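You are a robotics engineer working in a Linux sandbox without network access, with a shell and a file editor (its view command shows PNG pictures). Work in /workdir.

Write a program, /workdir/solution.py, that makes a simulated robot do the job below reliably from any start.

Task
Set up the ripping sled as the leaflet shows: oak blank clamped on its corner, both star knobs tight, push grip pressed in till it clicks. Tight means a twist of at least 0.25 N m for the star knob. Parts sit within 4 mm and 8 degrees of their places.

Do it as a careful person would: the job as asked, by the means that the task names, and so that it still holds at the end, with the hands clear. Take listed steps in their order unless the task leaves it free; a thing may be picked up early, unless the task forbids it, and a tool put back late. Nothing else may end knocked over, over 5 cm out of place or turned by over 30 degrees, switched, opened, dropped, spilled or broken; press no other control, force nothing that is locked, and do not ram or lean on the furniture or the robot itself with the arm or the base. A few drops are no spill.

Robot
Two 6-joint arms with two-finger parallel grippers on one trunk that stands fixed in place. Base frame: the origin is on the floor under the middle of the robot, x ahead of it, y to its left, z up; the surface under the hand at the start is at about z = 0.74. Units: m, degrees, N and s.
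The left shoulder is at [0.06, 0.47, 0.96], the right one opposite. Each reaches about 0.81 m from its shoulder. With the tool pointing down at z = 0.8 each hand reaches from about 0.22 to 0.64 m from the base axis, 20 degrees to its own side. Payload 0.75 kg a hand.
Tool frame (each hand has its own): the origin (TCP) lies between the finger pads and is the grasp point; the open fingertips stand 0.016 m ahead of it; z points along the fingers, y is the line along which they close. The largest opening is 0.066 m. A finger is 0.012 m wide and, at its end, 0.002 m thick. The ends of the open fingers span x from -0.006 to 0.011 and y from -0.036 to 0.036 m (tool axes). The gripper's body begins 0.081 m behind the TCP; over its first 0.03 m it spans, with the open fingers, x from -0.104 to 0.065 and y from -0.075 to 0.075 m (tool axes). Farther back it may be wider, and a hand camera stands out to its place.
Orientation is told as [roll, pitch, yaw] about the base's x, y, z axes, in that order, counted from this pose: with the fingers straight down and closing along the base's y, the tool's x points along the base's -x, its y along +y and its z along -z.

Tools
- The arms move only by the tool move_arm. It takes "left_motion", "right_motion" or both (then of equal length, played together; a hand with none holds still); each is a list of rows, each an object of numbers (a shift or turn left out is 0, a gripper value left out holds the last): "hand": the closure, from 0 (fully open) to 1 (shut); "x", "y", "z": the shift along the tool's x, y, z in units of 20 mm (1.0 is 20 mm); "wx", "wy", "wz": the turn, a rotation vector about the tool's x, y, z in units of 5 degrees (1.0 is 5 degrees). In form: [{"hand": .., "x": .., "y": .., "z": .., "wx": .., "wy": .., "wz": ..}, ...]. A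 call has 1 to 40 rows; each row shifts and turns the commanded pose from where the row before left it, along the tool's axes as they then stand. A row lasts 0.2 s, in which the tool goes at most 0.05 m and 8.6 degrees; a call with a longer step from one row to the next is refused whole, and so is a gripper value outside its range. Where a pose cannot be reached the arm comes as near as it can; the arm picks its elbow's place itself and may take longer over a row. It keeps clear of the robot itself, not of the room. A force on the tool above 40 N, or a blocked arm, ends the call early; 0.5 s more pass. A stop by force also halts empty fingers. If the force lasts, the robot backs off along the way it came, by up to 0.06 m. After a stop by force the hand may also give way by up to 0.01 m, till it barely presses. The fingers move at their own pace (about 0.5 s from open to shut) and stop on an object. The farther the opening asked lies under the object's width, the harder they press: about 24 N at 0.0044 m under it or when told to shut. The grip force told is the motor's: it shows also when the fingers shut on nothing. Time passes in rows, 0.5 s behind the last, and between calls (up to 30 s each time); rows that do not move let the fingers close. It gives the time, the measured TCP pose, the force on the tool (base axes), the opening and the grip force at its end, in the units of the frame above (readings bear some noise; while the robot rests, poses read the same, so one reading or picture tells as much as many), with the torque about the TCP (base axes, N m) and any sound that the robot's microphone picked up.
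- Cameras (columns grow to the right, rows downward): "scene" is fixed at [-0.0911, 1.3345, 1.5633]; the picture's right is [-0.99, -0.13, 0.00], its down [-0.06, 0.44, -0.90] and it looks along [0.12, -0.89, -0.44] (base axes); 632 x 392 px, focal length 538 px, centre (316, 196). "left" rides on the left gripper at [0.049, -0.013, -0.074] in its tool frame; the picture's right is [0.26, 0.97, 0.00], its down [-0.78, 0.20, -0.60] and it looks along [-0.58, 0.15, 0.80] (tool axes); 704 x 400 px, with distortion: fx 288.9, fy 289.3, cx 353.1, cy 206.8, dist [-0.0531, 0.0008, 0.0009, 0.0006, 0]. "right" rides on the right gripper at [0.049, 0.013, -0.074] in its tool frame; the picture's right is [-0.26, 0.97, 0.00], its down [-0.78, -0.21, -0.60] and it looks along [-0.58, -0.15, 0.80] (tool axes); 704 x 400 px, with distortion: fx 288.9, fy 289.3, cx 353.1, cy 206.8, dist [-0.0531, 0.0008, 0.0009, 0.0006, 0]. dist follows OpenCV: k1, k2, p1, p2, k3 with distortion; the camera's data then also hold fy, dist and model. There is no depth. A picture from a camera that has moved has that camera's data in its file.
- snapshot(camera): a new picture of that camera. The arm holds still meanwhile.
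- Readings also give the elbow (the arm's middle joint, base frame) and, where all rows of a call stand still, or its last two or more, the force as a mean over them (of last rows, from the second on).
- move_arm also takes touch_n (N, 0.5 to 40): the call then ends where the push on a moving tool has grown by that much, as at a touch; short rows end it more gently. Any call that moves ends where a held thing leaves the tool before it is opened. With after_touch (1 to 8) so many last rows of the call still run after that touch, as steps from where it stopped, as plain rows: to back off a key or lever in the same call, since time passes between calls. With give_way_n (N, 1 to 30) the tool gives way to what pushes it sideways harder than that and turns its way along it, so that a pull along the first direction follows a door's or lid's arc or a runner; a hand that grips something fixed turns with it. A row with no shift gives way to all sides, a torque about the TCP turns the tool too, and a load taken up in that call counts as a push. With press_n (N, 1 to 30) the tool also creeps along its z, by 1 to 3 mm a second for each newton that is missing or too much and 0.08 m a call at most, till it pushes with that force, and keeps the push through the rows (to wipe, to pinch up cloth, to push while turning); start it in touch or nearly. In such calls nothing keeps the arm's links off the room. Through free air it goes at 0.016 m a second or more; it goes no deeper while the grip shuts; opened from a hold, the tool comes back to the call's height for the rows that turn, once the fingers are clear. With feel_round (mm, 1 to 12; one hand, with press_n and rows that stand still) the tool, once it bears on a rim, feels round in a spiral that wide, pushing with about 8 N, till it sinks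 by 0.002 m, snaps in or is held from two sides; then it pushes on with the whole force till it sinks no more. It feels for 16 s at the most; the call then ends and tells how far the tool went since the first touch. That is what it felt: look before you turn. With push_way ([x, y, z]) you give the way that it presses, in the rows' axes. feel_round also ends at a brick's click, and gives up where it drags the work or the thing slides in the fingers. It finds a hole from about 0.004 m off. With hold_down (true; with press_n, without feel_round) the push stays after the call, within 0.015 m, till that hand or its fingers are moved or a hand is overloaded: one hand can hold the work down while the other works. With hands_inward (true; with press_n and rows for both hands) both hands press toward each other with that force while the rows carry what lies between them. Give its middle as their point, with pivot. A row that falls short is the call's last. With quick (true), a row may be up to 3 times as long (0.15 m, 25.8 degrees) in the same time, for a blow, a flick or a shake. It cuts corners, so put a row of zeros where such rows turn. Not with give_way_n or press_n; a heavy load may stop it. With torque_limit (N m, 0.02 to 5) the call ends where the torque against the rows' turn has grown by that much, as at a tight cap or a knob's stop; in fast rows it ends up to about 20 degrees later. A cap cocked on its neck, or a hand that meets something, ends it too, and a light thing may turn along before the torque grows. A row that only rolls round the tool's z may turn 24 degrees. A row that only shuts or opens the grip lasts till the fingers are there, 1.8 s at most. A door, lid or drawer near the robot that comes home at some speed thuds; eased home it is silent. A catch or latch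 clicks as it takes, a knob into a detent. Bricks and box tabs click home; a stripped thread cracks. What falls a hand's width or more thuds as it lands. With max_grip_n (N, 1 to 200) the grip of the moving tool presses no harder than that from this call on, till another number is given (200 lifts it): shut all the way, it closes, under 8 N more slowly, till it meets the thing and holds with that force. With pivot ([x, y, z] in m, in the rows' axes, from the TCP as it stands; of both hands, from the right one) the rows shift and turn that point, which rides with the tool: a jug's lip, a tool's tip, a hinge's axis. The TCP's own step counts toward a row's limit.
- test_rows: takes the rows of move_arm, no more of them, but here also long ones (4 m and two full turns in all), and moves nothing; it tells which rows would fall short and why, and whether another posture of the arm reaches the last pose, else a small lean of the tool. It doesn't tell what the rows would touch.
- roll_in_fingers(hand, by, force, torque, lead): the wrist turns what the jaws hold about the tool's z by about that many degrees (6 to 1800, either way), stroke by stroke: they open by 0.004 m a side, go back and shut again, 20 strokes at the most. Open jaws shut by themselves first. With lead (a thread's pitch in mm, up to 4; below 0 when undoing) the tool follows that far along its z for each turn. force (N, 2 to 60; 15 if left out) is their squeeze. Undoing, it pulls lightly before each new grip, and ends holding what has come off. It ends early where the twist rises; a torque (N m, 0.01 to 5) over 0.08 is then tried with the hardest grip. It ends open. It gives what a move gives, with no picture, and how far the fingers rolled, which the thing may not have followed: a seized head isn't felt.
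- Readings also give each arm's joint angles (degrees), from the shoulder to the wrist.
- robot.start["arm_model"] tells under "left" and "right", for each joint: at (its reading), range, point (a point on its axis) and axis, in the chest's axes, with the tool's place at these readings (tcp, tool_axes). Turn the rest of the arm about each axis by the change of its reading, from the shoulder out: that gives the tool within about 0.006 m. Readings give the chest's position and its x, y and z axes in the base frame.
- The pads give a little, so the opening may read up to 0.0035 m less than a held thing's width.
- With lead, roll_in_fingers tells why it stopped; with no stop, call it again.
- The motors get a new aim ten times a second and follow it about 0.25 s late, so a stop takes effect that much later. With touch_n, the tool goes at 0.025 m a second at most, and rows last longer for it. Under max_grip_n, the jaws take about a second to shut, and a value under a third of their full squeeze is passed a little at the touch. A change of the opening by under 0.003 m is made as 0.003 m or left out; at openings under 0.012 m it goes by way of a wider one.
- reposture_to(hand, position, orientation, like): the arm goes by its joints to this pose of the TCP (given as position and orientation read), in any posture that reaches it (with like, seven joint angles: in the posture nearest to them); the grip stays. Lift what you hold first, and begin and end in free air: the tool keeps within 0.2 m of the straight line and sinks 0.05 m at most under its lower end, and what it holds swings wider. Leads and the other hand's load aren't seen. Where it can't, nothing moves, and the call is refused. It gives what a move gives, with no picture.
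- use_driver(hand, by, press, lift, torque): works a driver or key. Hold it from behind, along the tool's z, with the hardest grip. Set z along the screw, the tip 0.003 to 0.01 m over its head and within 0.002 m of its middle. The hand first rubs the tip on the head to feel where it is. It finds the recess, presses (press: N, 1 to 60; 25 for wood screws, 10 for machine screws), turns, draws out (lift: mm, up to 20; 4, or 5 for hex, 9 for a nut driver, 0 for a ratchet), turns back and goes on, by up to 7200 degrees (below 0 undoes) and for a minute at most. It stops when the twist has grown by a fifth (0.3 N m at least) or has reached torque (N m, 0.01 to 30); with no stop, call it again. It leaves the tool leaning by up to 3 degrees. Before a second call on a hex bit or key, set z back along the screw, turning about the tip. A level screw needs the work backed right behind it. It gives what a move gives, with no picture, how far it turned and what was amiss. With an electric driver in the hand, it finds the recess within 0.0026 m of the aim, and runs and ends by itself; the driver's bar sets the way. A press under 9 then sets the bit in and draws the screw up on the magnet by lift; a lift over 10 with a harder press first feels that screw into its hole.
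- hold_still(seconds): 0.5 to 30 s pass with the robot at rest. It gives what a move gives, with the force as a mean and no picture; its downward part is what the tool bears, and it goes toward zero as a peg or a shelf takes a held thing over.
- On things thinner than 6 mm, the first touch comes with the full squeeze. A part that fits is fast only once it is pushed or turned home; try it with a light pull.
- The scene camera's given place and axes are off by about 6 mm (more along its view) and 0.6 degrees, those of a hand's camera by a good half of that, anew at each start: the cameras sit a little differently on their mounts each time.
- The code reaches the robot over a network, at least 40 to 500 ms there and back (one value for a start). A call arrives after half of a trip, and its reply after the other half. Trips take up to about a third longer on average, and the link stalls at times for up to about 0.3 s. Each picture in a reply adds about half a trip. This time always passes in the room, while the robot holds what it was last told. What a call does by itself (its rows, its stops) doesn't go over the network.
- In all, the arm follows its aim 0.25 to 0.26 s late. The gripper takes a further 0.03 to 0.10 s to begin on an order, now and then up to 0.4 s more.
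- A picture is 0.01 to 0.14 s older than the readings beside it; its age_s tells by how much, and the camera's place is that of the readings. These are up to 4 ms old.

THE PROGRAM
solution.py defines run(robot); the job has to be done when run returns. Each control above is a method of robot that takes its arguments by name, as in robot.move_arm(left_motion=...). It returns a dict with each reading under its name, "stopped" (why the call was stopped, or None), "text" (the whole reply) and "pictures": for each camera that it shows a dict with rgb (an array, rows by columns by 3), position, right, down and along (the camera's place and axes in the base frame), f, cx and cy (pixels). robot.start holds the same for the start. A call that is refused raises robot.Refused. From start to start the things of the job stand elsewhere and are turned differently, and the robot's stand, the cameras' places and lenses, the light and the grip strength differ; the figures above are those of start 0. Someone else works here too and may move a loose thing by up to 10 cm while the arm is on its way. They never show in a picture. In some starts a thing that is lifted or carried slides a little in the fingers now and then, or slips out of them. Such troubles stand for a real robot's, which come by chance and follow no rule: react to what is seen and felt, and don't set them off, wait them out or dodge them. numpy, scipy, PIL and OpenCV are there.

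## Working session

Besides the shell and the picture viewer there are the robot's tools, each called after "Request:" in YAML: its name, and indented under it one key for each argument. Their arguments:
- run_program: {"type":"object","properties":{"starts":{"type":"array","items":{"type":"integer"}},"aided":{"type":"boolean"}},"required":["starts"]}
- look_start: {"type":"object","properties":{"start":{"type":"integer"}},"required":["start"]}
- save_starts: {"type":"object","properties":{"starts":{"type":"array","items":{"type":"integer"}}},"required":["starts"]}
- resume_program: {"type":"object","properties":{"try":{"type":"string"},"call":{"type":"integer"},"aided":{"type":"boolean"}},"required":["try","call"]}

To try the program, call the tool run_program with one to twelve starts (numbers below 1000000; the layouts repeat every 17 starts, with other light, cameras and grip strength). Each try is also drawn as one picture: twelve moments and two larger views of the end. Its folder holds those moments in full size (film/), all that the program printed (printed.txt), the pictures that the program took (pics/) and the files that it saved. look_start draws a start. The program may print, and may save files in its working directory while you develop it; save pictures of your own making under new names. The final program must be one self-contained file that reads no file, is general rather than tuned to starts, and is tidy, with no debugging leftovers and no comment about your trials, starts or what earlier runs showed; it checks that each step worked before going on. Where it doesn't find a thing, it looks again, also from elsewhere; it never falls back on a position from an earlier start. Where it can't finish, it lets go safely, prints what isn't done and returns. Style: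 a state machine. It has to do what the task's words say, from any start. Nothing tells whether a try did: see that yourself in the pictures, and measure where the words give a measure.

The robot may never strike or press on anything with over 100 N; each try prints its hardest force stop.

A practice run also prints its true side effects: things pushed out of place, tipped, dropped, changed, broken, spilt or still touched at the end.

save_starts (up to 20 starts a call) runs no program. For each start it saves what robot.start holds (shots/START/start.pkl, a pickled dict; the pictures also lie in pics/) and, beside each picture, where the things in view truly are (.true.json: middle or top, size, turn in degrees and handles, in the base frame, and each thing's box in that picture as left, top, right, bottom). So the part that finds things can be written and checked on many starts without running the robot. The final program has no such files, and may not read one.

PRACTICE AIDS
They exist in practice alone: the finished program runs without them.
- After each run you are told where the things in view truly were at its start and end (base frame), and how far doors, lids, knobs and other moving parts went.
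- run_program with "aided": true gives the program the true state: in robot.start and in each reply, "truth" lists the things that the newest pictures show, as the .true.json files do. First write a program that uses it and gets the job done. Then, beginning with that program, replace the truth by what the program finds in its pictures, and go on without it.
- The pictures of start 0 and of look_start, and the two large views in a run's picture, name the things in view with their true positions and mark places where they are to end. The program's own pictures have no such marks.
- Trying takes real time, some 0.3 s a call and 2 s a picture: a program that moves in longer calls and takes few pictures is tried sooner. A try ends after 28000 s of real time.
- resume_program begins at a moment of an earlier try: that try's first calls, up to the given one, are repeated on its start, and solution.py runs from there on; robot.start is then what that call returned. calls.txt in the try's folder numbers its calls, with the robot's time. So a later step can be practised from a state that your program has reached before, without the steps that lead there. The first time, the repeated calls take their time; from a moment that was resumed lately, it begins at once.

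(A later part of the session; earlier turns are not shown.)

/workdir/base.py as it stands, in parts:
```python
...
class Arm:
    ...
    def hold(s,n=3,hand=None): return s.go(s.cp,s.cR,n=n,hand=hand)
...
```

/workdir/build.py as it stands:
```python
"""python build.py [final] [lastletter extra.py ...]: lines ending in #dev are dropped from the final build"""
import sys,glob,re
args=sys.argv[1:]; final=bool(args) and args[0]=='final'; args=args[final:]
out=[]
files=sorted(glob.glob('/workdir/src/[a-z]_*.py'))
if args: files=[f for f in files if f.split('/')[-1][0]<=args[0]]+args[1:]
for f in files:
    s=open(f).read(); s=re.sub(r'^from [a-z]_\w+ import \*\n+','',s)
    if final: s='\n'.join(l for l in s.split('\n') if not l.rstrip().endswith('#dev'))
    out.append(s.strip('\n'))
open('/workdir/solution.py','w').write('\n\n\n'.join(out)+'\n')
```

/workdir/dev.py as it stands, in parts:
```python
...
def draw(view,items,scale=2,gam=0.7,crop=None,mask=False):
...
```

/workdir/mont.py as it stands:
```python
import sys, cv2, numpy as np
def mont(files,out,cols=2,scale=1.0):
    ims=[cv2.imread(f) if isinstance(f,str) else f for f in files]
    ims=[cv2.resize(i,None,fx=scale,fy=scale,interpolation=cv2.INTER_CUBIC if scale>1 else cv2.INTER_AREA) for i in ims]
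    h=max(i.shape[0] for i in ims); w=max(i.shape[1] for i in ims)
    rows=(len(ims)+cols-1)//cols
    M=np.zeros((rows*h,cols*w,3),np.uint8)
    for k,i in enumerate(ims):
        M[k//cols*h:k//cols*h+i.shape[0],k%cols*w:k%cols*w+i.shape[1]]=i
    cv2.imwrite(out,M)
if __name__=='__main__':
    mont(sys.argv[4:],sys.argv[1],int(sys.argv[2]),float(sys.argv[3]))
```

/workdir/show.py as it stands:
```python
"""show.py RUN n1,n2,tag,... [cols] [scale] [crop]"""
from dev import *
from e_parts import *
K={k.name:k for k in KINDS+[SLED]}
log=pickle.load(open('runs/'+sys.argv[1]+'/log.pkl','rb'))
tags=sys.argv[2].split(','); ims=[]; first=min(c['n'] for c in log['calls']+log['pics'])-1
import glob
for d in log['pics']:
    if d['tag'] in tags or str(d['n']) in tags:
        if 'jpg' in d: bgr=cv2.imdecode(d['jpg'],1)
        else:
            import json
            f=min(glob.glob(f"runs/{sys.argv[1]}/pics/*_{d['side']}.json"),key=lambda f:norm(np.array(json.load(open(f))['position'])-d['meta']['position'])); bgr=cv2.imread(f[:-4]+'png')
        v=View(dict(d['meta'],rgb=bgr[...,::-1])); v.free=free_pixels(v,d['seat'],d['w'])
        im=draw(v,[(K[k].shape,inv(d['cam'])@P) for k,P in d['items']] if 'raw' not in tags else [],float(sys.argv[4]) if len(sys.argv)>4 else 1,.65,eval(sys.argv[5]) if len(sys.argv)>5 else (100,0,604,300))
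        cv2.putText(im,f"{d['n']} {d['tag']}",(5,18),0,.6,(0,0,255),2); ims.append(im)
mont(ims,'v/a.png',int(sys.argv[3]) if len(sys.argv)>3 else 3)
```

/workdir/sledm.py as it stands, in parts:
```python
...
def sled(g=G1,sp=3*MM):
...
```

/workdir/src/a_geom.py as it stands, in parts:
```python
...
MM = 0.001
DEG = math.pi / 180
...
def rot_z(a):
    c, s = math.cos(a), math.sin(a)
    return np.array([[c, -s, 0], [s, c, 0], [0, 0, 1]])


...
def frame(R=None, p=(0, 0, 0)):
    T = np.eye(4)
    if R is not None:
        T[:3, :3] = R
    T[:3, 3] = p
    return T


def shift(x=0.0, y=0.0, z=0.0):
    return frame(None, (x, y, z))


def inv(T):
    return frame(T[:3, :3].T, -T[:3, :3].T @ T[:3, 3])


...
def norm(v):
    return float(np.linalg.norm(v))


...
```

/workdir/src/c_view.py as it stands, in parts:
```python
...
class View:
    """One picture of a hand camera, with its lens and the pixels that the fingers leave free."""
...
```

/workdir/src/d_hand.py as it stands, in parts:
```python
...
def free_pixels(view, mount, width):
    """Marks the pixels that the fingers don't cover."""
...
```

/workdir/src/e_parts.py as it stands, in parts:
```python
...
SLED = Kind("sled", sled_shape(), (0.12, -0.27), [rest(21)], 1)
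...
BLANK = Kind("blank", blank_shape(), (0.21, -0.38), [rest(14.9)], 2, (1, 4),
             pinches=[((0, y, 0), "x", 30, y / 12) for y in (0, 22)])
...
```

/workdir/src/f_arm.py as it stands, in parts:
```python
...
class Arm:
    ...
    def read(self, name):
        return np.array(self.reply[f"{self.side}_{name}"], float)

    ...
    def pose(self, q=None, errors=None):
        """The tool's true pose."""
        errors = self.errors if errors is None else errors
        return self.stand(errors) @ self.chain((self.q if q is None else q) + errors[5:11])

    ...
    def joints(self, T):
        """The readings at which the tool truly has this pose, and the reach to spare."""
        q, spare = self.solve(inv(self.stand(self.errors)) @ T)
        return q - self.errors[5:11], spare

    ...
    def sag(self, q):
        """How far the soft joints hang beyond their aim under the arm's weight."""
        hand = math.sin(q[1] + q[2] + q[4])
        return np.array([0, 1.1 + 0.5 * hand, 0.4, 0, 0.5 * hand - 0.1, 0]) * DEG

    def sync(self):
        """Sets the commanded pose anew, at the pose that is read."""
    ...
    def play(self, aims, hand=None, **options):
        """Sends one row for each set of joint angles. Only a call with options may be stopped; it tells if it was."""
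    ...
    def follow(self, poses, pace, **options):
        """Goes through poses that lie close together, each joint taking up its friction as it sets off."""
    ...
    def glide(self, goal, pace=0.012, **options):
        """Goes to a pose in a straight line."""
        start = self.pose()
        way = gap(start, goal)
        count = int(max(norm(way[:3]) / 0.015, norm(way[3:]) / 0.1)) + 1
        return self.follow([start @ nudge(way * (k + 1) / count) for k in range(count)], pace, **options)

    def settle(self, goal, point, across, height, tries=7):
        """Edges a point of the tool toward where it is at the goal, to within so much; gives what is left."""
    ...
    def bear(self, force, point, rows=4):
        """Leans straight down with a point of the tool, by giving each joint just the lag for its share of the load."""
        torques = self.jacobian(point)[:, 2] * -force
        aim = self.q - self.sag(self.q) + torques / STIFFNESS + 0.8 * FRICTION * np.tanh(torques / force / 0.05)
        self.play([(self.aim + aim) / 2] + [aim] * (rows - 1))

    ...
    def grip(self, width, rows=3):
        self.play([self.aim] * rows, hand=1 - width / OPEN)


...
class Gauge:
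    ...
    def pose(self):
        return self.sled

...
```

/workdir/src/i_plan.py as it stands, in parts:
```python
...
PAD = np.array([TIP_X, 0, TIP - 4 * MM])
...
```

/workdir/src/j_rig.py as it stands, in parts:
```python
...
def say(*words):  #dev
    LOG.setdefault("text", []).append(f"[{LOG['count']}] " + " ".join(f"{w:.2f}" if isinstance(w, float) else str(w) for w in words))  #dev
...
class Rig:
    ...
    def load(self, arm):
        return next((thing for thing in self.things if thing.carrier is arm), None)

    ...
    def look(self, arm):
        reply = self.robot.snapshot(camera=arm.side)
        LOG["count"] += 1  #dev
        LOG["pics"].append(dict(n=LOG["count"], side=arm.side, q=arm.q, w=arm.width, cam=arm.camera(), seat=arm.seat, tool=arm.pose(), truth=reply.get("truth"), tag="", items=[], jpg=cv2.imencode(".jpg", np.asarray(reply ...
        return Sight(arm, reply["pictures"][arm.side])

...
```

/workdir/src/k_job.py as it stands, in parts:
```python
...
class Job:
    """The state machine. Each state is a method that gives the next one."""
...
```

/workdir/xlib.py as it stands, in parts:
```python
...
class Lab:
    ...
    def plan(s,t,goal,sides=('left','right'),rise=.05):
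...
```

```bash
cd /workdir && cat runs/017_start7/log.txt; ./py show.py 017_start7 behold,locate,fix 3
```

```text
[396] KNOB washer t 653
[396] knob [ 597.6 -245.6  751.1] 0.04
[396] knob [ 359.2 -230.9  751.3] 0.04
[397] tilt 5.99
[399]    locate star knob 0.75 204 [ 0.4 -0.1 -0.7 -0.  -0.2  0.6]
[402]    locate star knob 0.73 407 [ 0.1 -0.1  0.1  0.  -0.1  0. ]
[404]    settled [0.3 0.3 0.5] opening 59.20
[405]    grip 37.90 of 35.20 tool moved [ 0.6  0.   0.7 -0.1 -0.2  0. ]
[408]    behold star knob 0.66 192 [ 0.  -0.   0.4 -0.3  1.   0.4] [0.61, 0.61, 0.61, 0.32]
[408]    sled 0.86 81 [ 0.4 -0.1  0.  -0.  -0.   0.1]
[410]    behold star knob 0.70 192 [ 0.   0.  -0.   0.3  0.2  0. ] [0.65, 0.65, 0.65, 0.64]
[410]    sled 0.87 68 [ 0.3  0.2  0.  -0.  -0.  -0. ]
[413]    lined up [ 0.3 -0.2 -0.5]
[414] lowered [-0.2  0.   6.8] [3.6 1.6 4.1]
[415] bear 2 [-0.3  0.   6.8] [1.2 1.7 6.4]
[416] bear 4 [-0.3 -0.   6.8] [-1.  -2.4  6.7]
[417]    behold star knob 0.68 189 [-0.1 -0.   0.1 -0.1  1.2  0.1] [0.63, 0.63, 0.63, 0.63]
[417] seen [-0.5 -0.1  6.7]
[417] TURN star knob t 680
[418] turned [-0.6 -0.2  6.6] [ 0.1  1.5  0.3 -0.   0.5  0.5] [39.6 48.4 51.1  0.5 74.3 30.6] None None
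[419] turned [-0.7 -0.   6.5] [ 0.1  1.5  0.2 -0.2  0.6  0.6] [40.1 49.4 49.2 -1.  76.3 46.3] None None
[420] turned [-0.6 -0.4  6.3] [ 0.2  1.5  0.1 -0.3  0.6  0.5] [40.4 50.9 46.4 -2.3 79.1 61.8] None None
[421] turned [-0.5 -0.5  6.3] [ 0.2  1.4  0.3 -0.2  0.4  0.7] [40.8 52.8 42.7 -3.2 82.7 76.8] None None
[422] turned [-0.7 -0.5  6.1] [ 0.1  1.6 -0.2 -0.1  0.8  0.5] [41.  55.  38.6 -3.7 86.5 91.8] None None
[423] turned [-0.8 -0.5  5.9] [ 0.   1.7 -0.5  0.1  1.   0.5] [ 41.   57.7  33.2  -3.7  90.9 106.2] None None
[424]    behold star knob 0.74 189 [-0.1 -0.  -0.2  0.3 -0.4 -0.1] [0.69, 0.69, 0.69, 0.69]
[424] END cpu 2 t 687
```

View /workdir/v/a.png

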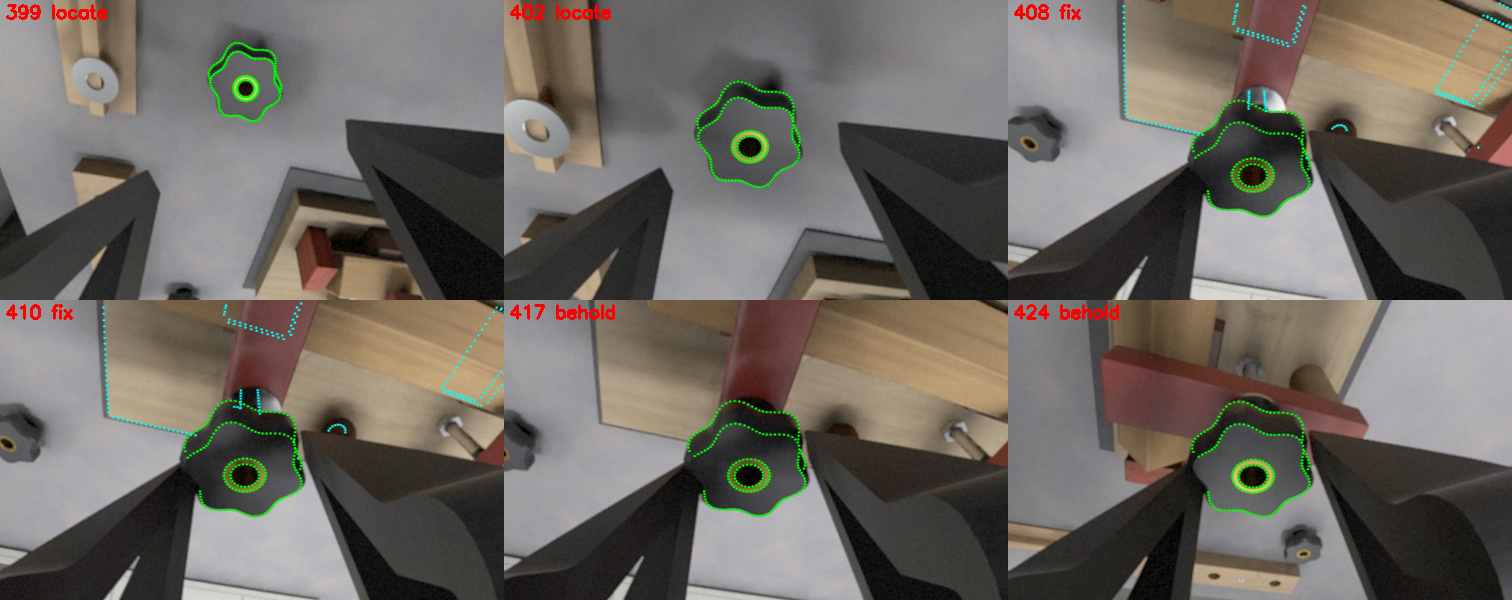

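```bash
cd /workdir && tail -3 runs/017_start7/calls.txt && cat > x6.py <<'E'
RESUME=("017_start7",417,"turn")
def turn(self):
    rig,thing,goal=self.rig,self.thing,self.goal; arm=self.plan.hold.arm
    off=lambda:(inv(shift(*goal[:3,3]))@arm.pose()@local)[:3,3]/MM
    local=thing.local; axis=shift(*thing.pose[:3,3]); pose0=arm.pose()
    def orbit(pose,a): return axis@frame(rot_z(-a*DEG))@inv(axis)@pose
    def tell(tag): say(tag,off(),np.degrees(arm.aim-arm.q+arm.sag(arm.q)),round(math.degrees(arm.q[5]),1),round(arm.width/MM,1),arm.read('ft_torque')*100,arm.reply.get('heard'),arm.reply['stopped'])
    def pull():
        arm.sync(); arm.glide(shift(z=5*MM)@arm.pose(),.004); tell('pull'); arm.glide(shift(z=-(off()[2]-z0)*MM)@arm.pose(),.004); arm.bear(2,local[:3,3]); tell('back')
    z0=off()[2]; pull()
    a=0
    for k in range(3):
        lead=arm.aim-arm.q; q=arm.joints(np.array([orbit(arm.pose(),b) for b in(7,14,21,30)]))[0]; arm.play(list(q+lead)); tell('turned'); z0=off()[2]; pull()
    for s in range(14):
        arm.sync(); arm.grip(.048); z=off()[2]*MM
        base=shift(z=z-6.8*MM)@pose0
        arm.follow([orbit(base,b) for b in range(80,-101,-10)],.03); arm.settle(orbit(base,-100),PAD,MM,MM,4); tell('at start'); arm.grip(0,4); tell('gripped')
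        tight=False
        for k in range(6):
            arm.follow([orbit(base,-100+30*k+b) for b in(10,20,30)],.03)
            lag=math.degrees(arm.aim[5]-arm.q[5])
            if k==5 or lag>1.2: tell('stroke')
            if lag>5: tight=True; break
        if tight: break
    for k in range(5):
        arm.play([arm.aim+np.array([0,0,0,0,0,2*DEG])]*2); tell('more')
    arm.sync(); arm.grip(.05); arm.glide(shift(z=.04)@arm.pose()); rig.look(arm)
    return None
Job.turn=turn
E
python build.py z x6.py
```

```text
422 685.9 s move_arm
423 687.1 s move_arm
424 687.1 s snapshot
```

Request:
resume_program:
  try: "017_start7"
  call: 417

```text
start 7: the program ran to its end; ended at 1044 s after 204 calls; force stops 0; side effects: sl base was pushed out of place; picture: runs/018_start7/film.png
truly, at the start (base frame, m): vee block middle [0.563, 0.169, 0.755], turned 105.0 degrees; end stop middle [0.489, 0.151, 0.766], turned 89.0 degrees; heel post middle [0.68, -0.137, 0.777], turned 50.0 degrees; clamp bar middle [0.632, 0.201, 0.748], turned 11.0 degrees; washer middle [0.322, -0.31, 0.753], turned -90.0 degrees; vee block middle [0.365, 0.269, 0.755], turned 70.0 degrees; end stop middle [0.427, 0.177, 0.766], turned -26.0 degrees; heel post middle [0.623, -0.026, 0.777], turned 104.0 degrees; clamp bar middle [0.539, 0.277, 0.748], turned 128.0 degrees; washer middle [0.374, -0.308, 0.753], turned -93.0 degrees; short oak blank middle [0.332, 0.059, 0.755], turned -73.0 degrees; star knob middle [0.595, -0.245, 0.751], turned -164.0 degrees; star knob middle [0.357, -0.23, 0.751], turned -121.0 degrees; push grip middle [0.661, -0.333, 0.755], turned -36.0 degrees; ripping sled middle [0.492, -0.025, 0.79], turned -90.0 degrees; rubber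 ring middle [0.538, 0.382, 0.744], turned -90.0 degrees
truly, at the end (base frame, m): vee block middle [0.635, -0.123, 0.768], turned -44.0 degrees; end stop middle [0.679, -0.164, 0.773], turned 135.0 degrees; heel post middle [0.506, -0.087, 0.772], turned -91.0 degrees; clamp bar middle [0.501, -0.056, 0.784], turned -112.0 degrees; heel post middle [0.583, -0.179, 0.785], turned -73.0 degrees; clamp bar middle [0.609, -0.152, 0.82], turned 138.0 degrees; washer middle [0.374, -0.308, 0.753], turned -93.0 degrees; short oak blank middle [0.589, -0.073, 0.794], turned 135.0 degrees; star knob middle [0.595, -0.245, 0.751], turned -164.0 degrees; star knob middle [0.505, -0.058, 0.84], turned 107.0 degrees; push grip middle [0.536, -0.127, 0.788], turned 8.0 degrees; rubber ring middle [0.538, 0.518, 0.744], turned -90.0 degrees; rubber ring middle [0.602, 0.518, 0.744], turned -90.0 degrees; ash socket knob middle [0.665, 0.45, 0.757], turned -90.0 degrees; padauk socket knob middle [0.665, 0.518, 0.757], turned -68.0 degrees; walnut socket knob middle [0.665, 0.382, 0.757], turned -79.0 degrees
[616] TROUBLE stopped in row 6 (right hand): the held thing left the tool; the commanded pose is now the measured one
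[621] END cpu 1 t 1044
```

```bash
cd /workdir && cut -c1-150 runs/018_start7/log.txt | head -90
```

```text
[417] TURN star knob t 680
[419] pull [-1.6 -0.8 12.2] [-0.  -1.   0.4 -0.  -0.8 -0. ] 15.10 37.90 [ 1. -2. -1.] None None
[421] back [-1.1 -0.5  6.6] [0.  1.  0.5 0.  0.1 0. ] 15.10 37.90 [4. 0. 2.] None None
[422] turned [-1.1 -0.4  6.4] [ 0.1  1.   0.4 -0.2  0.2  0.6] 46.20 37.90 [-1. -5.  6.] None None
[424] pull [-5.4 -1.5  8.4] [-0.1 -0.9 -0.5 -0.2 -0.6 -0.2] 46.30 37.90 [-19.  -4.   0.] None None
[426] back [-3.6 -2.1  6.7] [0.  1.  0.5 0.1 0.1 0. ] 46.20 37.90 [-3.  7.  3.] None None
[427] turned [-3.8 -2.2  6.4] [ 0.2  1.   0.4 -0.  -0.1  0.3] 76.40 37.90 [19. -7.  5.] None None
[429] pull [-4.2 -2.3  6.6] [ 0.  -0.7 -1.1 -0.2  1.  -0.2] 76.40 37.90 [ 35. -34.  -4.] None None
[431] back [-4.7 -2.6  6.5] [ 0.   0.8  0.6  0.1 -0.1  0. ] 76.40 37.90 [ 27. -14.   6.] None None
[432] turned [-5.  -2.3  6.5] [ 0.1  1.3 -0.2  0.4  0.3  0.5] 105.40 37.90 [ 24. -39.   8.] None None
[434] pull [-7.1 -2.9  6.8] [-0.1 -0.3 -1.4  0.   0.7 -0.3] 105.60 38.10 [ 26. -39.  -5.] None None
[436] back [-6.9 -3.   6.5] [ 0.   1.5 -0.5  0.2  0.7 -0. ] 105.60 37.90 [-6.  8. -5.] None None
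[441] at start [-1.2 -1.   4.4] [-0.4 -0.4 -0.2  0.2 -0.7  0.2] -88.30 49.00 [-11.   9.   7.] None None
[442] gripped [-0.8 -0.8  4.4] [-0.4 -0.5  0.2  0.1 -0.9  0.2] -88.30 37.00 [ 12. -16.   4.] None None
[448] stroke [-1.9  1.   3.7] [-0.2  0.5 -0.5 -0.3 -0.1  0.3] 96.80 37.00 [15. -4.  8.] None None
[455] at start [-1.4 -1.7  0.9] [-0.1 -0.2 -0.1  0.2 -0.3  0.1] -88.50 48.00 [1. 0. 3.] None None
[456] gripped [-0.5 -1.3  1.1] [-0.1 -0.3 -0.   0.2 -0.2  0.1] -88.50 36.80 [ 26. -45.   0.] None None
[462] stroke [-2.4  1.2  0.3] [-0.2  0.9 -1.1 -0.4  0.4  0.5] 96.90 36.80 [-6. 34.  7.] None None
[469] at start [ 0.6  0.5 -1.2] [-0.3 -0.3 -0.5  0.3  0.3  0.2] -88.50 47.80 [ 0. -4. -2.] None None
[470] gripped [-0.2 -0.1 -1.3] [-0.3 -0.1 -0.8  0.1  0.3  0.1] -88.40 36.80 [-16.  -1.   1.] None None
[476] stroke [-1.8  0.8 -2.3] [-0.   0.5 -0.5 -0.3  0.1  0.5] 96.70 36.80 [-21.  36.   6.] None None
[483] at start [-2.3 -2.2 -9.5] [-0.1  0.  -0.7  0.3  0.3 -0.3] -88.40 47.80 [-2. -1. -6.] None None
[484] gripped [-2.3 -1.8 -8.6] [-0.1 -0.5  0.3  0.3 -0.5 -0.2] -88.50 35.40 [ 10. -12.  -3.] None None
[490] stroke [ -4.8  -0.9 -10. ] [-0.2  0.2 -0.4 -0.4 -0.4  0.3] 97.10 35.20 [8. 2. 7.] None None
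[495] at start [  0.3  -0.1 -10. ] [-0.4 -0.2 -0.5  0.3  0.   0.2] -88.80 48.20 [-7.  0.  5.] None None
[496] gripped [  0.4  -0.7 -10. ] [-0.4 -0.3 -0.4  0.4 -0.1  0.2] -88.80 35.20 [-2.  8.  6.] None None
[502] stroke [ -1.4   1.3 -10.9] [-0.1  0.3  0.1 -0.2 -0.2  0.2] 97.50 35.00 [18. -8.  9.] None None
[506] at start [ -0.8  -1.  -13.8] [-0.1  0.2 -0.1  0.2 -0.4 -0.5] -88.80 48.00 [ 3. -1. -3.] None None
[507] gripped [  0.2  -0.8 -13.5] [-0.  -0.1  0.5  0.2 -0.6 -0.3] -89.00 34.20 [ 0. -4. -3.] None None
[513] stroke [ -2.2   0.8 -14.7] [-0.1  0.9 -1.  -0.2  0.7  0.6] 97.10 34.10 [-6. 19.  8.] None None
[520] at start [ -0.9  -2.4 -15.3] [ 0.2 -0.9 -0.3  0.1 -0.1  0. ] -88.80 48.30 [ 5. -3.  7.] None None
[521] gripped [ -0.2  -1.9 -15.2] [ 0.1 -0.7 -0.5  0.2  0.3  0. ] -88.80 34.10 [-1. -4.  3.] None None
[527] stroke [ -2.5   0.9 -16.4] [-0.1  0.7 -0.3 -0.2 -0.2  0.6] 97.30 33.90 [ 2. 20.  8.] None None
[531] at start [ -0.7  -1.  -19.2] [-0.3 -0.6  0.5  0.  -0.6 -0.5] -88.80 47.80 [ 4.  0. -4.] None None
[532] gripped [ -0.6  -1.3 -18.9] [-0.3 -0.4  0.2  0.1 -0.4 -0.4] -88.90 33.40 [-7. -1. -5.] None None
[538] stroke [ -1.9   0.6 -20. ] [-0.1  0.7 -0.7 -0.2  0.3  0.3] 97.50 33.40 [ 23. -17.   9.] None None
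[545] at start [ -0.6  -0.6 -22.2] [-0.  -0.1  0.4  0.2 -0.7 -0.3] -88.80 48.30 [-4. -1.  2.] None None
[546] gripped [ -0.7  -0.5 -22.2] [-0.  -0.1  0.4  0.2 -0.7 -0.3] -88.80 32.80 [ 2.  8. -3.] None None
[552] stroke [ -1.    0.3 -23.3] [ 0.1  0.8 -0.4 -0.2  0.2  0.6] 97.10 32.60 [14.  1.  7.] None None
[557] at start [ -0.9  -0.4 -24.7] [-0.3 -0.2  0.1  0.2 -0.4  0.5] -89.10 47.70 [-5.  3.  2.] None None
[558] gripped [ -0.8  -0.3 -24.6] [-0.3 -0.3  0.3  0.2 -0.5  0.1] -88.70 32.30 [7. 1. 2.] None None
[564] stroke [ -1.1  -0.1 -26.2] [ 0.1  0.7 -0.4 -0.1  0.2  0.6] 97.40 32.30 [1. 6. 9.] None None
[571] at start [ -0.2  -0.8 -26.8] [ 0.1  0.1  0.5  0.1 -0.6 -0.3] -88.70 48.30 [ 2. -6.  1.] None None
[572] gripped [ -0.3  -0.6 -27.3] [ 0.1  0.   0.5 -0.  -0.6 -0.3] -88.80 32.00 [ 18. -15.  -8.] None None
[578] stroke [ -1.5   0.7 -28.3] [ 0.1  0.3  0.4 -0.3 -0.5  0.6] 97.30 31.80 [ 22. -18.   8.] None None
[585] at start [ -1.3  -1.2 -28.9] [-0.2 -0.1 -0.3  0.2 -0.2  0.3] -88.90 47.80 [ 2. -4.  2.] None None
[586] gripped [ -0.5  -0.7 -28.3] [-0.1 -0.4  0.4  0.3 -0.6  0.2] -88.80 31.80 [ 1. -3.  4.] None None
[589] stroke [ -1.2  -1.  -28.9] [ 0.1 -0.8  0.4  0.2 -0.4  1.3] 3.40 32.00 [15.  8. 58.] None None
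[592] stroke [ -5.   -2.1 -36.5] [-0.2  0.1 -0.8  0.1 -0.1  1.7] 96.60 30.10 [10.  6. 83.] None None
[599] at start [ -0.1  -0.7 -37.2] [-0.3 -0.1 -0.3 -0.   0.2 -0.2] -89.10 47.80 [11.  1. -5.] None None
[600] gripped [ -0.3  -1.9 -37.3] [-0.2 -0.1 -0.3  0.1  0.  -0.1] -89.30 30.10 [-12.  21.   5.] None None
[601] stroke [ -3.9   2.9 -39.2] [-0.3 -0.9  0.1  0.   0.   1.6] -60.80 29.00 [-2. -3. 60.] None None
[603] stroke [ -9.    4.7 -42.8] [-0.7 -1.6 -0.2 -0.2 -0.   1.5] 3.60 27.20 [12. 25. 54.] None None
[604] stroke [-11.6   7.7 -42.7] [-1.   0.3 -0.7 -0.6  0.2  1.3] 36.20 27.20 [23.  1. 64.] None None
[606] stroke [ -5.6   4.2 -42.7] [-1.   0.1 -0.6 -0.2  0.4  1.2] 97.20 27.00 [15. -2. 56.] None None
[613] at start [ -0.6   1.3 -45.7] [ 0.3 -0.3 -0.3 -0.   0.1  0.1] -89.70 48.00 [7. 1. 6.] None None
[614] gripped [ -0.7   1.4 -45.2] [ 0.2 -0.3 -0.2  0.3  0.   0.1] -89.70 29.00 [ 2. 13.  6.] None None
[616] TROUBLE stopped in row 6 (right hand): the held thing left the tool; the commanded pose is now the measured one
[616] RECOVER star knob t 1035
[620] CHOOSE star knob t 1040
[620] FINISH star knob t 1040
[621] END cpu 1 t 1044
```

View /workdir/runs/018_start7/film.png

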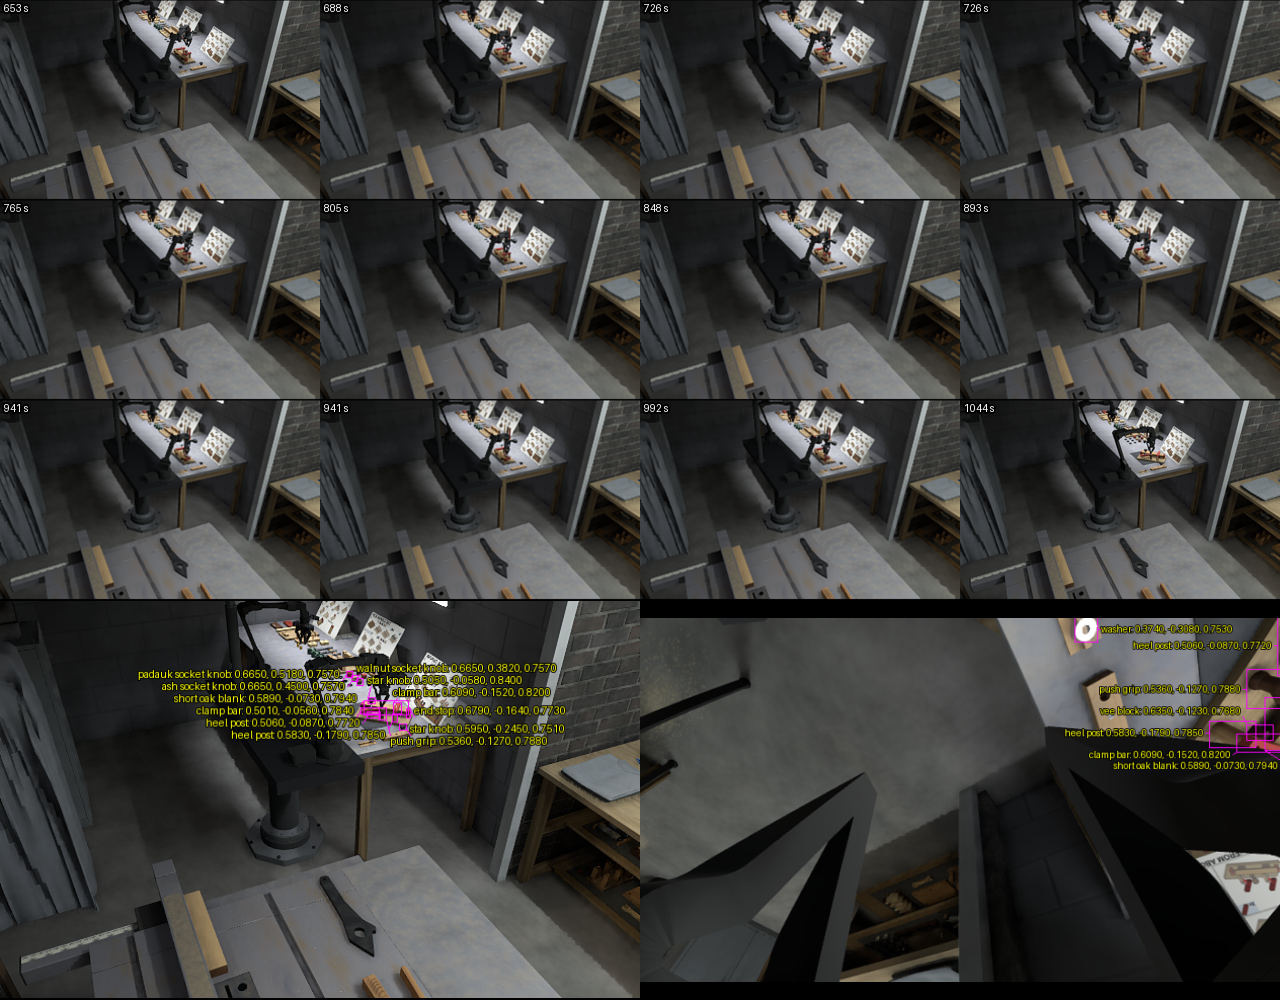

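```bash
cd /workdir
grep -E "behold" runs/014_start*/log.txt | awk '{print}' | cut -c1-140 | sed 's/runs.014_start//; s/log.txt://' | awk 'NR%2==1' | head -50; sed -n '/PLAN blank/,/PLAN clamp/p' runs/014_start7/log.txt | cut -c1-150;  sed -n '/PLAN blank/,/PLAN clamp/p' runs/014_start16/log.txt | cut -c1-150; ls runs/014_start16/pics | wc -l
```

```text
16/[71]    behold vee block 0.73 196 [-0.2  0.4 -0.4  0.2  0.  -0.1] [0.68, 0.68, 0.44, 0.65]
16/[97]    behold vee block 0.67 206 [-0.6  0.5 -0.2 -0.4 -0.4  0.1] [0.63, 0.62, 0.63, 0.4]
16/[123]    behold vee block 0.65 198 [ 0.3  0.1  0.1  0.1 -0.3  0.1] [0.6, 0.6, 0.49, 0.61]
16/[148]    behold end stop 0.61 129 [ 0.4 -0.2 -0.4 -0.1 -0.6 -1.1] [0.55, 0.55, 0.44, 0.41]
16/[171]    behold end stop 0.72 102 [ 0.3  0.2 -0.  -0.5 -4.1 -0.5] [0.56, 0.63, 0.51, 0.54]
16/[185]    behold end stop 0.74 71 [ 0.3 -0.  -0.2 -0.   0.  -0.3] [0.61, 0.61, 0.53, 0.52]
16/[199]    behold end stop 0.73 102 [-0.3  0.   0.3 -0.1 -0.1 -0.1] [0.64, 0.64, 0.52, 0.62]
16/[230]    behold push grip 0.63 56 [-0.   0.1 -0.1 -0.2 -0.3 -0.2] [0.5, 0.5, 0.41, 0.02]
16/[258]    behold heel post 0.73 114 [ 0.4 -0.  -0.2 -0.1  0.2  0.1] [0.65, 0.64, 0.6, 0.57]
16/[293]    behold heel post 0.78 164 [-0.1 -0.   0.   0.   0.2 -0. ] [0.72, 0.72, 0.72, 0.72]
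16/[325]    behold clamp bar 0.84 228 [-0.  -0.   0.1 -0.   0.  -0. ] [0.79, 0.79, 0.74, 0.75]
16/[373]    behold clamp bar 0.83 200 [-0.6  0.3  0.7  0.3 -0.1 -0. ] [0.77, 0.77, 0.64, 0.71]
16/[397]    behold washer 0.88 77 [ 0.5  0.2 -1.   0.  -0.6  0.1] [0.74, 0.74, 0.7, 0.73]
16/[425]    behold washer 0.76 73 [-1.2 -0.1 -1.  -0.5 -0.3  0.7] [0.63, 0.34, 0.48, 0.5]
7/[73]    behold vee block 0.73 196 [-1.  -0.2 -0.1 -0.4 -0.2  0.1] [0.68, 0.63, 0.68, 0.62]
7/[100]    behold vee block 0.77 204 [ 0.1 -0.  -0.1 -0.2 -0.2  0.2] [0.72, 0.72, 0.52, 0.72]
7/[123]    behold end stop 0.67 127 [-0.1 -0.   0.5  0.8  0.6  1. ] [0.6, 0.6, 0.41, 0.51]
7/[152]    behold end stop 0.72 117 [-0.8 -0.3  1.3  0.6  1.3  0.6] [0.64, 0.64, 0.58, 0.6]
7/[179]    behold push grip 0.80 67 [ 1.3  0.1 -1.3  0.1  0.2  0.1] [0.65, 0.65, 0.68, 0.45]
7/[215]    behold heel post 0.71 195 [-2.7 -0.  -2.3  0.1 -0.3 -0.1] [0.66, 0.66, 0.66, 0.66]
7/[243]    behold heel post 0.74 138 [ 0.1  0.1  0.3  0.4 -0.   0.4] [0.66, 0.66, 0.54, 0.67]
7/[264]    behold blank 0.90 191 [ 1.5  1.1  0.5  0.2 -1.1  0.1] [0.84, 0.57, 0.76, 0.68]
7/[298]    behold clamp bar 0.79 184 [ 2.2  0.2 -2.4 -0.3  0.6 -0.1] [0.73, 0.72, 0.7, 0.48]
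7/[326]    behold clamp bar 0.84 168 [ 0.8  0.   0.1 -0.5  0.7 -0.5] [0.77, 0.77, 0.74, 0.78]
7/[351]    behold clamp bar 0.68 193 [ 0.3  0.  -0.2  0.  -0.1 -0. ] [0.63, 0.63, 0.4, 0.4]
7/[381]    behold washer 0.71 77 [-0.1 -0.1  0.1 -0.6 -0.4  0.1] [0.59, 0.59, 0.54, 0.58]
7/[411]    behold washer 0.78 72 [ 0.1 -0.  -0.4  0.3 -0.4 -0.2] [0.65, 0.65, 0.63, 0.5]
7/[426]    behold washer 0.73 72 [-0.1  0.1  0.2  0.  -0.1 -0. ] [0.6, 0.6, 0.57, 0.58]
7/[440]    behold washer 0.80 83 [ 0.1  0.   0.   0.1  0.1 -0.2] [0.68, 0.72, 0.71, 0.68]
[252] PLAN blank [334.1  59.  753.5] left tilt 0 > 45 pad [0. 0. 0.] cost 1.26 to [464.7 -25.4 789.2]
[252] FETCH blank t 435
[255]    locate blank 0.81 232 [ 0.1 -1.5 -1.9  0.1 -0.2 -0.2]
[258]    locate blank 0.76 381 [ 0.2 -6.2 -1.   0.3 -0.2  0.2]
[260]    settled [-0.2  0.   0.9] opening 54.00
[261]    grip 29.40 of 30.00 tool moved [-0.7  0.6  0.8 -0.2  0.2 -0.3]
[262] INSERT blank t 456
[264]    behold blank 0.90 191 [ 1.5  1.1  0.5  0.2 -1.1  0.1] [0.84, 0.57, 0.76, 0.68]
[264]    sled 0.66 34 [ 0.2  0.1  0.3 -0.  -0.   0.1]
[266]    behold blank 0.87 124 [ 0.2  0.   0.1 -0.1 -0.   0. ] [0.78, 0.78, 0.79, 0.67]
[266]    sled 0.66 35 [ 0.   0.6  0.1 -0.   0.   0.2]
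[273]    lined up [ 1.1 -0.1  0.9]
[274]    lowered [-1.5  0.5 20.1] [0.1 0.3 1.8]
[275]    further [ 1.  -3.8  9.6] [-3.7  3.4 12.4]
[276]    pressed [ 4.8 -2.6 -2.3] [-1.8  1.3  1.4] stopped in row 3 (left hand): it sank and bears again, or is held from two sides; the commanded pos
[281]    sled 0.70 189 [ 0.5  0.9 -0.1 -0.   0.1 -0. ]
[281]    SEATED? blank 0.83 198 [ 2.1 -2.2 -6.4  0.  -2.5  0.2]
[281] BAD blank
[281] CHOOSE blank t 485
[281] PLAN clamp bar [540.2 276.8 747.9] left tilt 18 > 18 pad [0.  0.  8.5] cost 1.34 to [507.1  45.5 810.2]
[303] PLAN blank [329.2  39.2 754.3] right tilt 0 > 45 pad [0. 0. 0.] cost 1.27 to [473.8  20.6 789.6]
[303] FETCH blank t 532
[306]    locate blank 0.14 227 [ 3.9  0.1  0.   0.  -0.  -2.7]
[306] TROUBLE the blank isn't where it was
[306] RECOVER blank t 540
[309] CHOOSE blank t 544
[309] PLAN clamp bar [406.4 460.6 748. ] left tilt 6 > 6 pad [0.  0.  8.5] cost 0.83 to [511.4  93.  810.6]
194
```

```bash
cd /workdir && ./py show.py 014_start16 306 1 1 "(0,0,704,400)" && cp v/a.png v/b.png && ./py show.py 014_start7 255,258,264,266,281 3 .8 "(0,0,704,400)"; ./py - <<'E'
import cv2,numpy as np
a=cv2.imread('/workdir/v/a.png'); b=cv2.resize(cv2.imread('/workdir/v/b.png'),None,fx=.8,fy=.8)
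a[-b.shape[0]:,-b.shape[1]:]=b; cv2.imwrite('/workdir/v/a.png',a)
E
```

```text
(no output)
```

View /workdir/v/a.png

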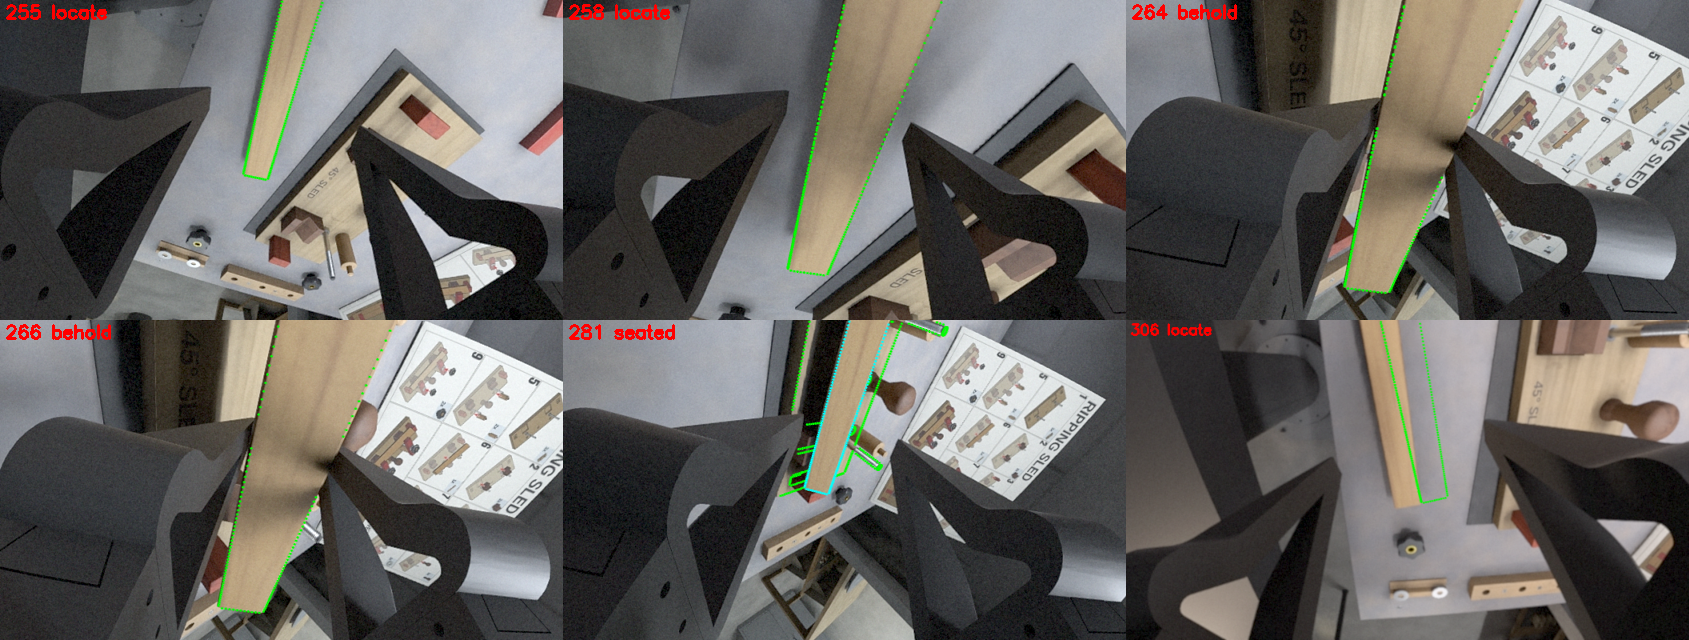

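```bash
cd /workdir && ./py - <<'E'
import json,glob
seen={}
for f in glob.glob('/workdir/shots/16/pics/*.true.json'):
    d=json.load(open(f)); d=d if isinstance(d,list) else d.get('things',d)
    for t in d:
        seen[t['name'],tuple(t.get('middle',t.get('top')))]=t
for k,t in seen.items(): print({a:b for a,b in t.items() if a!='box'})
E
cat runs/014_start16/log.txt | sed -n 1,50p | cut -c1-260 | grep -E "stock|errors|mount"
```

```text
[15] mount left 0.87
[44] mount right 0.79
[60] errors [array([ 0.3, -0.5,  0.3, -1.4, -0.1, -3. ]), array([ 1.3, -0.2, -0.2, -3.3, -0.7,  0.7])] sled [493.5  25.9 760.6]
[60] stock [('sled', 0), ('rack', 0.75), ('rail', 0.58), ('lank', 0.64), (' bar', 0.84), (' bar', 0.79), ('lock', 0.74), ('lock', 0.72), ('stop', 0.8), ('stop', 0.76), ('post', 0.73), ('post', 0.71), ('grip', 0.68), ('knob', 0.7), ('knob', 0.68), ('sher', 0.78Traceback (most recent call last):
  File "<stdin>", line 6, in <module>
TypeError: 'NoneType' object is not iterable
```

```bash
cd /workdir && ls shots/16 shots/16/pics; for f in shots/16/pics/*.true.json; do ./py -c "
import json,sys
d=json.load(open('$f')); print(type(d))
L=d if isinstance(d,list) else [v for v in d.values() if isinstance(v,list)][0]
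for t in L: print({a:b for a,b in t.items() if a!='box'})
" | head -24; break; done; cat shots/16/pics/000_scene.true.json | head -c 3500
```

```text
shots/16:
pics
start.pkl

shots/16/pics:
000_left.json
000_left.png
000_left.true.json
000_right.json
000_right.png
000_right.true.json
000_scene.json
000_scene.png
000_scene.true.json
<class 'dict'>
{'name': 'vee block', 'centre': [0.637, 0.079, 0.755], 'size': [0.036, 0.048, 0.03], 'yaw': -40.0, 'tilt': 0, 'foot_top_z': [0.74, 0.77]}
{'name': 'end stop', 'centre': [0.493, 0.224, 0.766], 'size': [0.016, 0.03, 0.052], 'yaw': -128.0, 'tilt': 0, 'foot_top_z': [0.74, 0.792]}
{'name': 'heel post', 'centre': [0.436, -0.181, 0.777], 'size': [0.022, 0.022, 0.075], 'yaw': 45.0, 'tilt': 0, 'foot_top_z': [0.74, 0.815]}
{'name': 'clamp bar', 'centre': [0.406, 0.46, 0.748], 'size': [0.024, 0.1, 0.016], 'yaw': -128.0, 'tilt': 0, 'foot_top_z': [0.74, 0.756]}
{'name': 'washer', 'centre': [0.322, -0.26, 0.753], 'size': [0.024, 0.024, 0.002], 'yaw': -90.0, 'tilt': 0, 'foot_top_z': [0.752, 0.754]}
{'name': 'vee block', 'centre': [0.331, 0.308, 0.755], 'size': [0.036, 0.048, 0.03], 'yaw': 76.0, 'tilt': 0, 'foot_top_z': [0.74, 0.77]}
{'name': 'end stop', 'centre': [0.573, 0.261, 0.766], 'size': [0.016, 0.03, 0.052], 'yaw': -158.0, 'tilt': 0, 'foot_top_z': [0.74, 0.792]}
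{'name': 'heel post', 'centre': [0.654, -0.1, 0.777], 'size': [0.022, 0.022, 0.075], 'yaw': -176.0, 'tilt': 0, 'foot_top_z': [0.74, 0.815]}
{'name': 'clamp bar', 'centre': [0.484, 0.316, 0.748], 'size': [0.024, 0.1, 0.016], 'yaw': -26.0, 'tilt': 0, 'foot_top_z': [0.74, 0.756]}
{'name': 'washer', 'centre': [0.383, -0.258, 0.753], 'size': [0.024, 0.024, 0.002], 'yaw': -92.0, 'tilt': 0, 'foot_top_z': [0.752, 0.754]}
{'name': 'short oak blank', 'centre': [0.328, 0.039, 0.755], 'size': [0.239, 0.03, 0.03], 'yaw': -74.0, 'tilt': 0, 'foot_top_z': [0.74, 0.77]}
{'name': 'star knob', 'centre': [0.335, -0.154, 0.751], 'size': [0.039, 0.039, 0.023], 'yaw': -50.0, 'tilt': 0, 'foot_top_z': [0.74, 0.763]}
{'name': 'star knob', 'centre': [0.599, -0.169, 0.751], 'size': [0.039, 0.039, 0.023], 'yaw': 20.0, 'tilt': 0, 'foot_top_z': [0.74, 0.763]}
{'name': 'push grip', 'centre': [0.596, -0.296, 0.755], 'size': [0.035, 0.035, 0.077], 'yaw': -45.0, 'tilt': 83, 'foot_top_z': [0.731, 0.779]}
{'name': 'ripping sled', 'centre': [0.492, 0.025, 0.79], 'size': [0.3, 0.129, 0.094], 'yaw': -90.0, 'tilt': 0, 'foot_top_z': [0.743, 0.837]}
{'name': 'rubber ring', 'centre': [0.538, 0.432, 0.744], 'size': [0.032, 0.03, 0.008], 'yaw': -90.0, 'tilt': 0, 'foot_top_z': [0.74, 0.748]}
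{"time_s": 0.0, "things": [{"name": "vee block", "centre": [0.637, 0.079, 0.755], "size": [0.036, 0.048, 0.03], "yaw": -40.0, "tilt": 0, "foot_top_z": [0.74, 0.77], "box": [219, 233, 237, 250]}, {"name": "end stop", "centre": [0.493, 0.224, 0.766], "size": [0.016, 0.03, 0.052], "yaw": -128.0, "tilt": 0, "foot_top_z": [0.74, 0.792], "box": [260, 263, 271, 279]}, {"name": "heel post", "centre": [0.436, -0.181, 0.777], "size": [0.022, 0.022, 0.075], "yaw": 45.0, "tilt": 0, "foot_top_z": [0.74, 0.815], "box": [281, 180, 287, 195]}, {"name": "clamp bar", "centre": [0.406, 0.46, 0.748], "size": [0.024, 0.1, 0.016], "yaw": -128.0, "tilt": 0, "foot_top_z": [0.74, 0.756], "box": [277, 328, 309, 356]}, {"name": "washer", "centre": [0.322, -0.26, 0.753], "size": [0.024, 0.024, 0.002], "yaw": -90.0, "tilt": 0, "foot_top_z": [0.752, 0.754]}, {"name": "vee block", "centre": [0.331, 0.308, 0.755], "size": [0.036, 0.048, 0.03], "yaw": 76.0, "tilt": 0, "foot_top_z": [0.74, 0.77], "box": [307, 284, 324, 301]}, {"name": "end stop", "centre": [0.573, 0.261, 0.766], "size": [0.016, 0.03, 0.052], "yaw": -158.0, "tilt": 0, "foot_top_z": [0.74, 0.792], "box": [236, 273, 245, 290]}, {"name": "heel post", "centre": [0.654, -0.1, 0.777], "size": [0.022, 0.022, 0.075], "yaw": -176.0, "tilt": 0, "foot_top_z": [0.74, 0.815], "box": [225, 196, 232, 211]}, {"name": "clamp bar", "centre": [0.484, 0.316, 0.748], "size": [0.024, 0.1, 0.016], "yaw": -26.0, "tilt": 0, "foot_top_z": [0.74, 0.756], "box": [256, 283, 278, 314]}, {"name": "washer", "centre": [0.383, -0.258, 0.753], "size": [0.024, 0.024, 0.002], "yaw": -92.0, "tilt": 0, "foot_top_z": [0.752, 0.754]}, {"name": "short oak blank", "centre": [0.328, 0.039, 0.755], "size": [0.239, 0.03, 0.03], "yaw": -74.0, "tilt": 0, "foot_top_z": [0.74, 0.77], "box":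 [300, 205, 328, 257]}, {"name": "star knob", "centre": [0.335, -0.154, 0.751], "size": [0.039, 0.039, 0.023], "yaw": -50.0, "tilt": 0, "foot_top_z": [0.74, 0.763]}, {"name": "star knob", "centre": [0.599, -0.169, 0.751], "size": [0.039, 0.039, 0.023], "yaw": 20.0, "tilt": 0, "foot_top_z": [0.74, 0.763], "box": [240, 191, 250, 199]}, {"name": "push grip", "centre": [0.596, -0.296, 0.755], "size": [0.035, 0.035, 0.077], "yaw": -45.0, "tilt": 83, "foot_top_z": [0.731, 0.779], "box": [240, 171, 257, 180]}, {"name": "ripping sled", "centre": [0.492, 0.025, 0.79], "size": [0.3, 0.129, 0.094], "yaw": -90.0, "tilt": 0, "foot_top_z": [0.743, 0.837], "box": [248, 200, 287, 264]}, {"name": "rubber ring", "centre": [0.538, 0.432, 0.744], "size": [0.032, 0.03, 0.008], "yaw": -90.0, "tilt": 0, "foot_top_z": [0.74, 0.748], "box": [242, 329, 253, 341]}]}
```

```bash
cd /workdir && cat > t10.py <<'E'
from dev import *
from e_parts import *
log=pickle.load(open('runs/014_start16/log.pkl','rb'))
ims=[]
sled=[p for d in log['pics'] if d['n']==303 for k,p in d['items'] if k=='sled'][0]
import glob,json
for d in log['pics']:
    if d['n'] in(306,303):
        f=min(glob.glob(f"runs/014_start16/pics/*_{d['side']}.json"),key=lambda f:norm(np.array(json.load(open(f))['position'])-d['meta']['position'])); bgr=cv2.imread(f[:-4]+'png')
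        v=View(dict(d['meta'],rgb=bgr[...,::-1])); v.free=free_pixels(v,d['seat'],d['w'])
        B=frame(rot_z(16*DEG),(.329,.040,.755))
        ims.append(draw(v,[(SLED.shape,inv(d['cam'])@sled),(BLANK.shape,inv(d['cam'])@B)],1.1))
mont(ims,'v/a.png',2)
E
./py t10.py; ./py jl.py 014_start16 303 306
```

```text
304 l move da [-9.99 -9.99  9.99 -9.99  9.68  9.99] dq [-9.99 -9.99  9.99 -9.99  9.60  9.99] s [-0.55  0.16  0.35 -0.15 -0.05 -0.08] t [-0.39  0.07  0.70 -0.28  0.40  0.06] 
305 r move da [ 9.99  9.99 -9.99 -0.70 -9.99  9.99] dq [ 9.99  9.99 -9.99 -0.48 -9.99  9.99] s [ 0.29  0.52 -0.35 -0.11 -0.24  0.51] t [ 0.39  0.09 -1.00  0.15 -0.92  0.02] 
```

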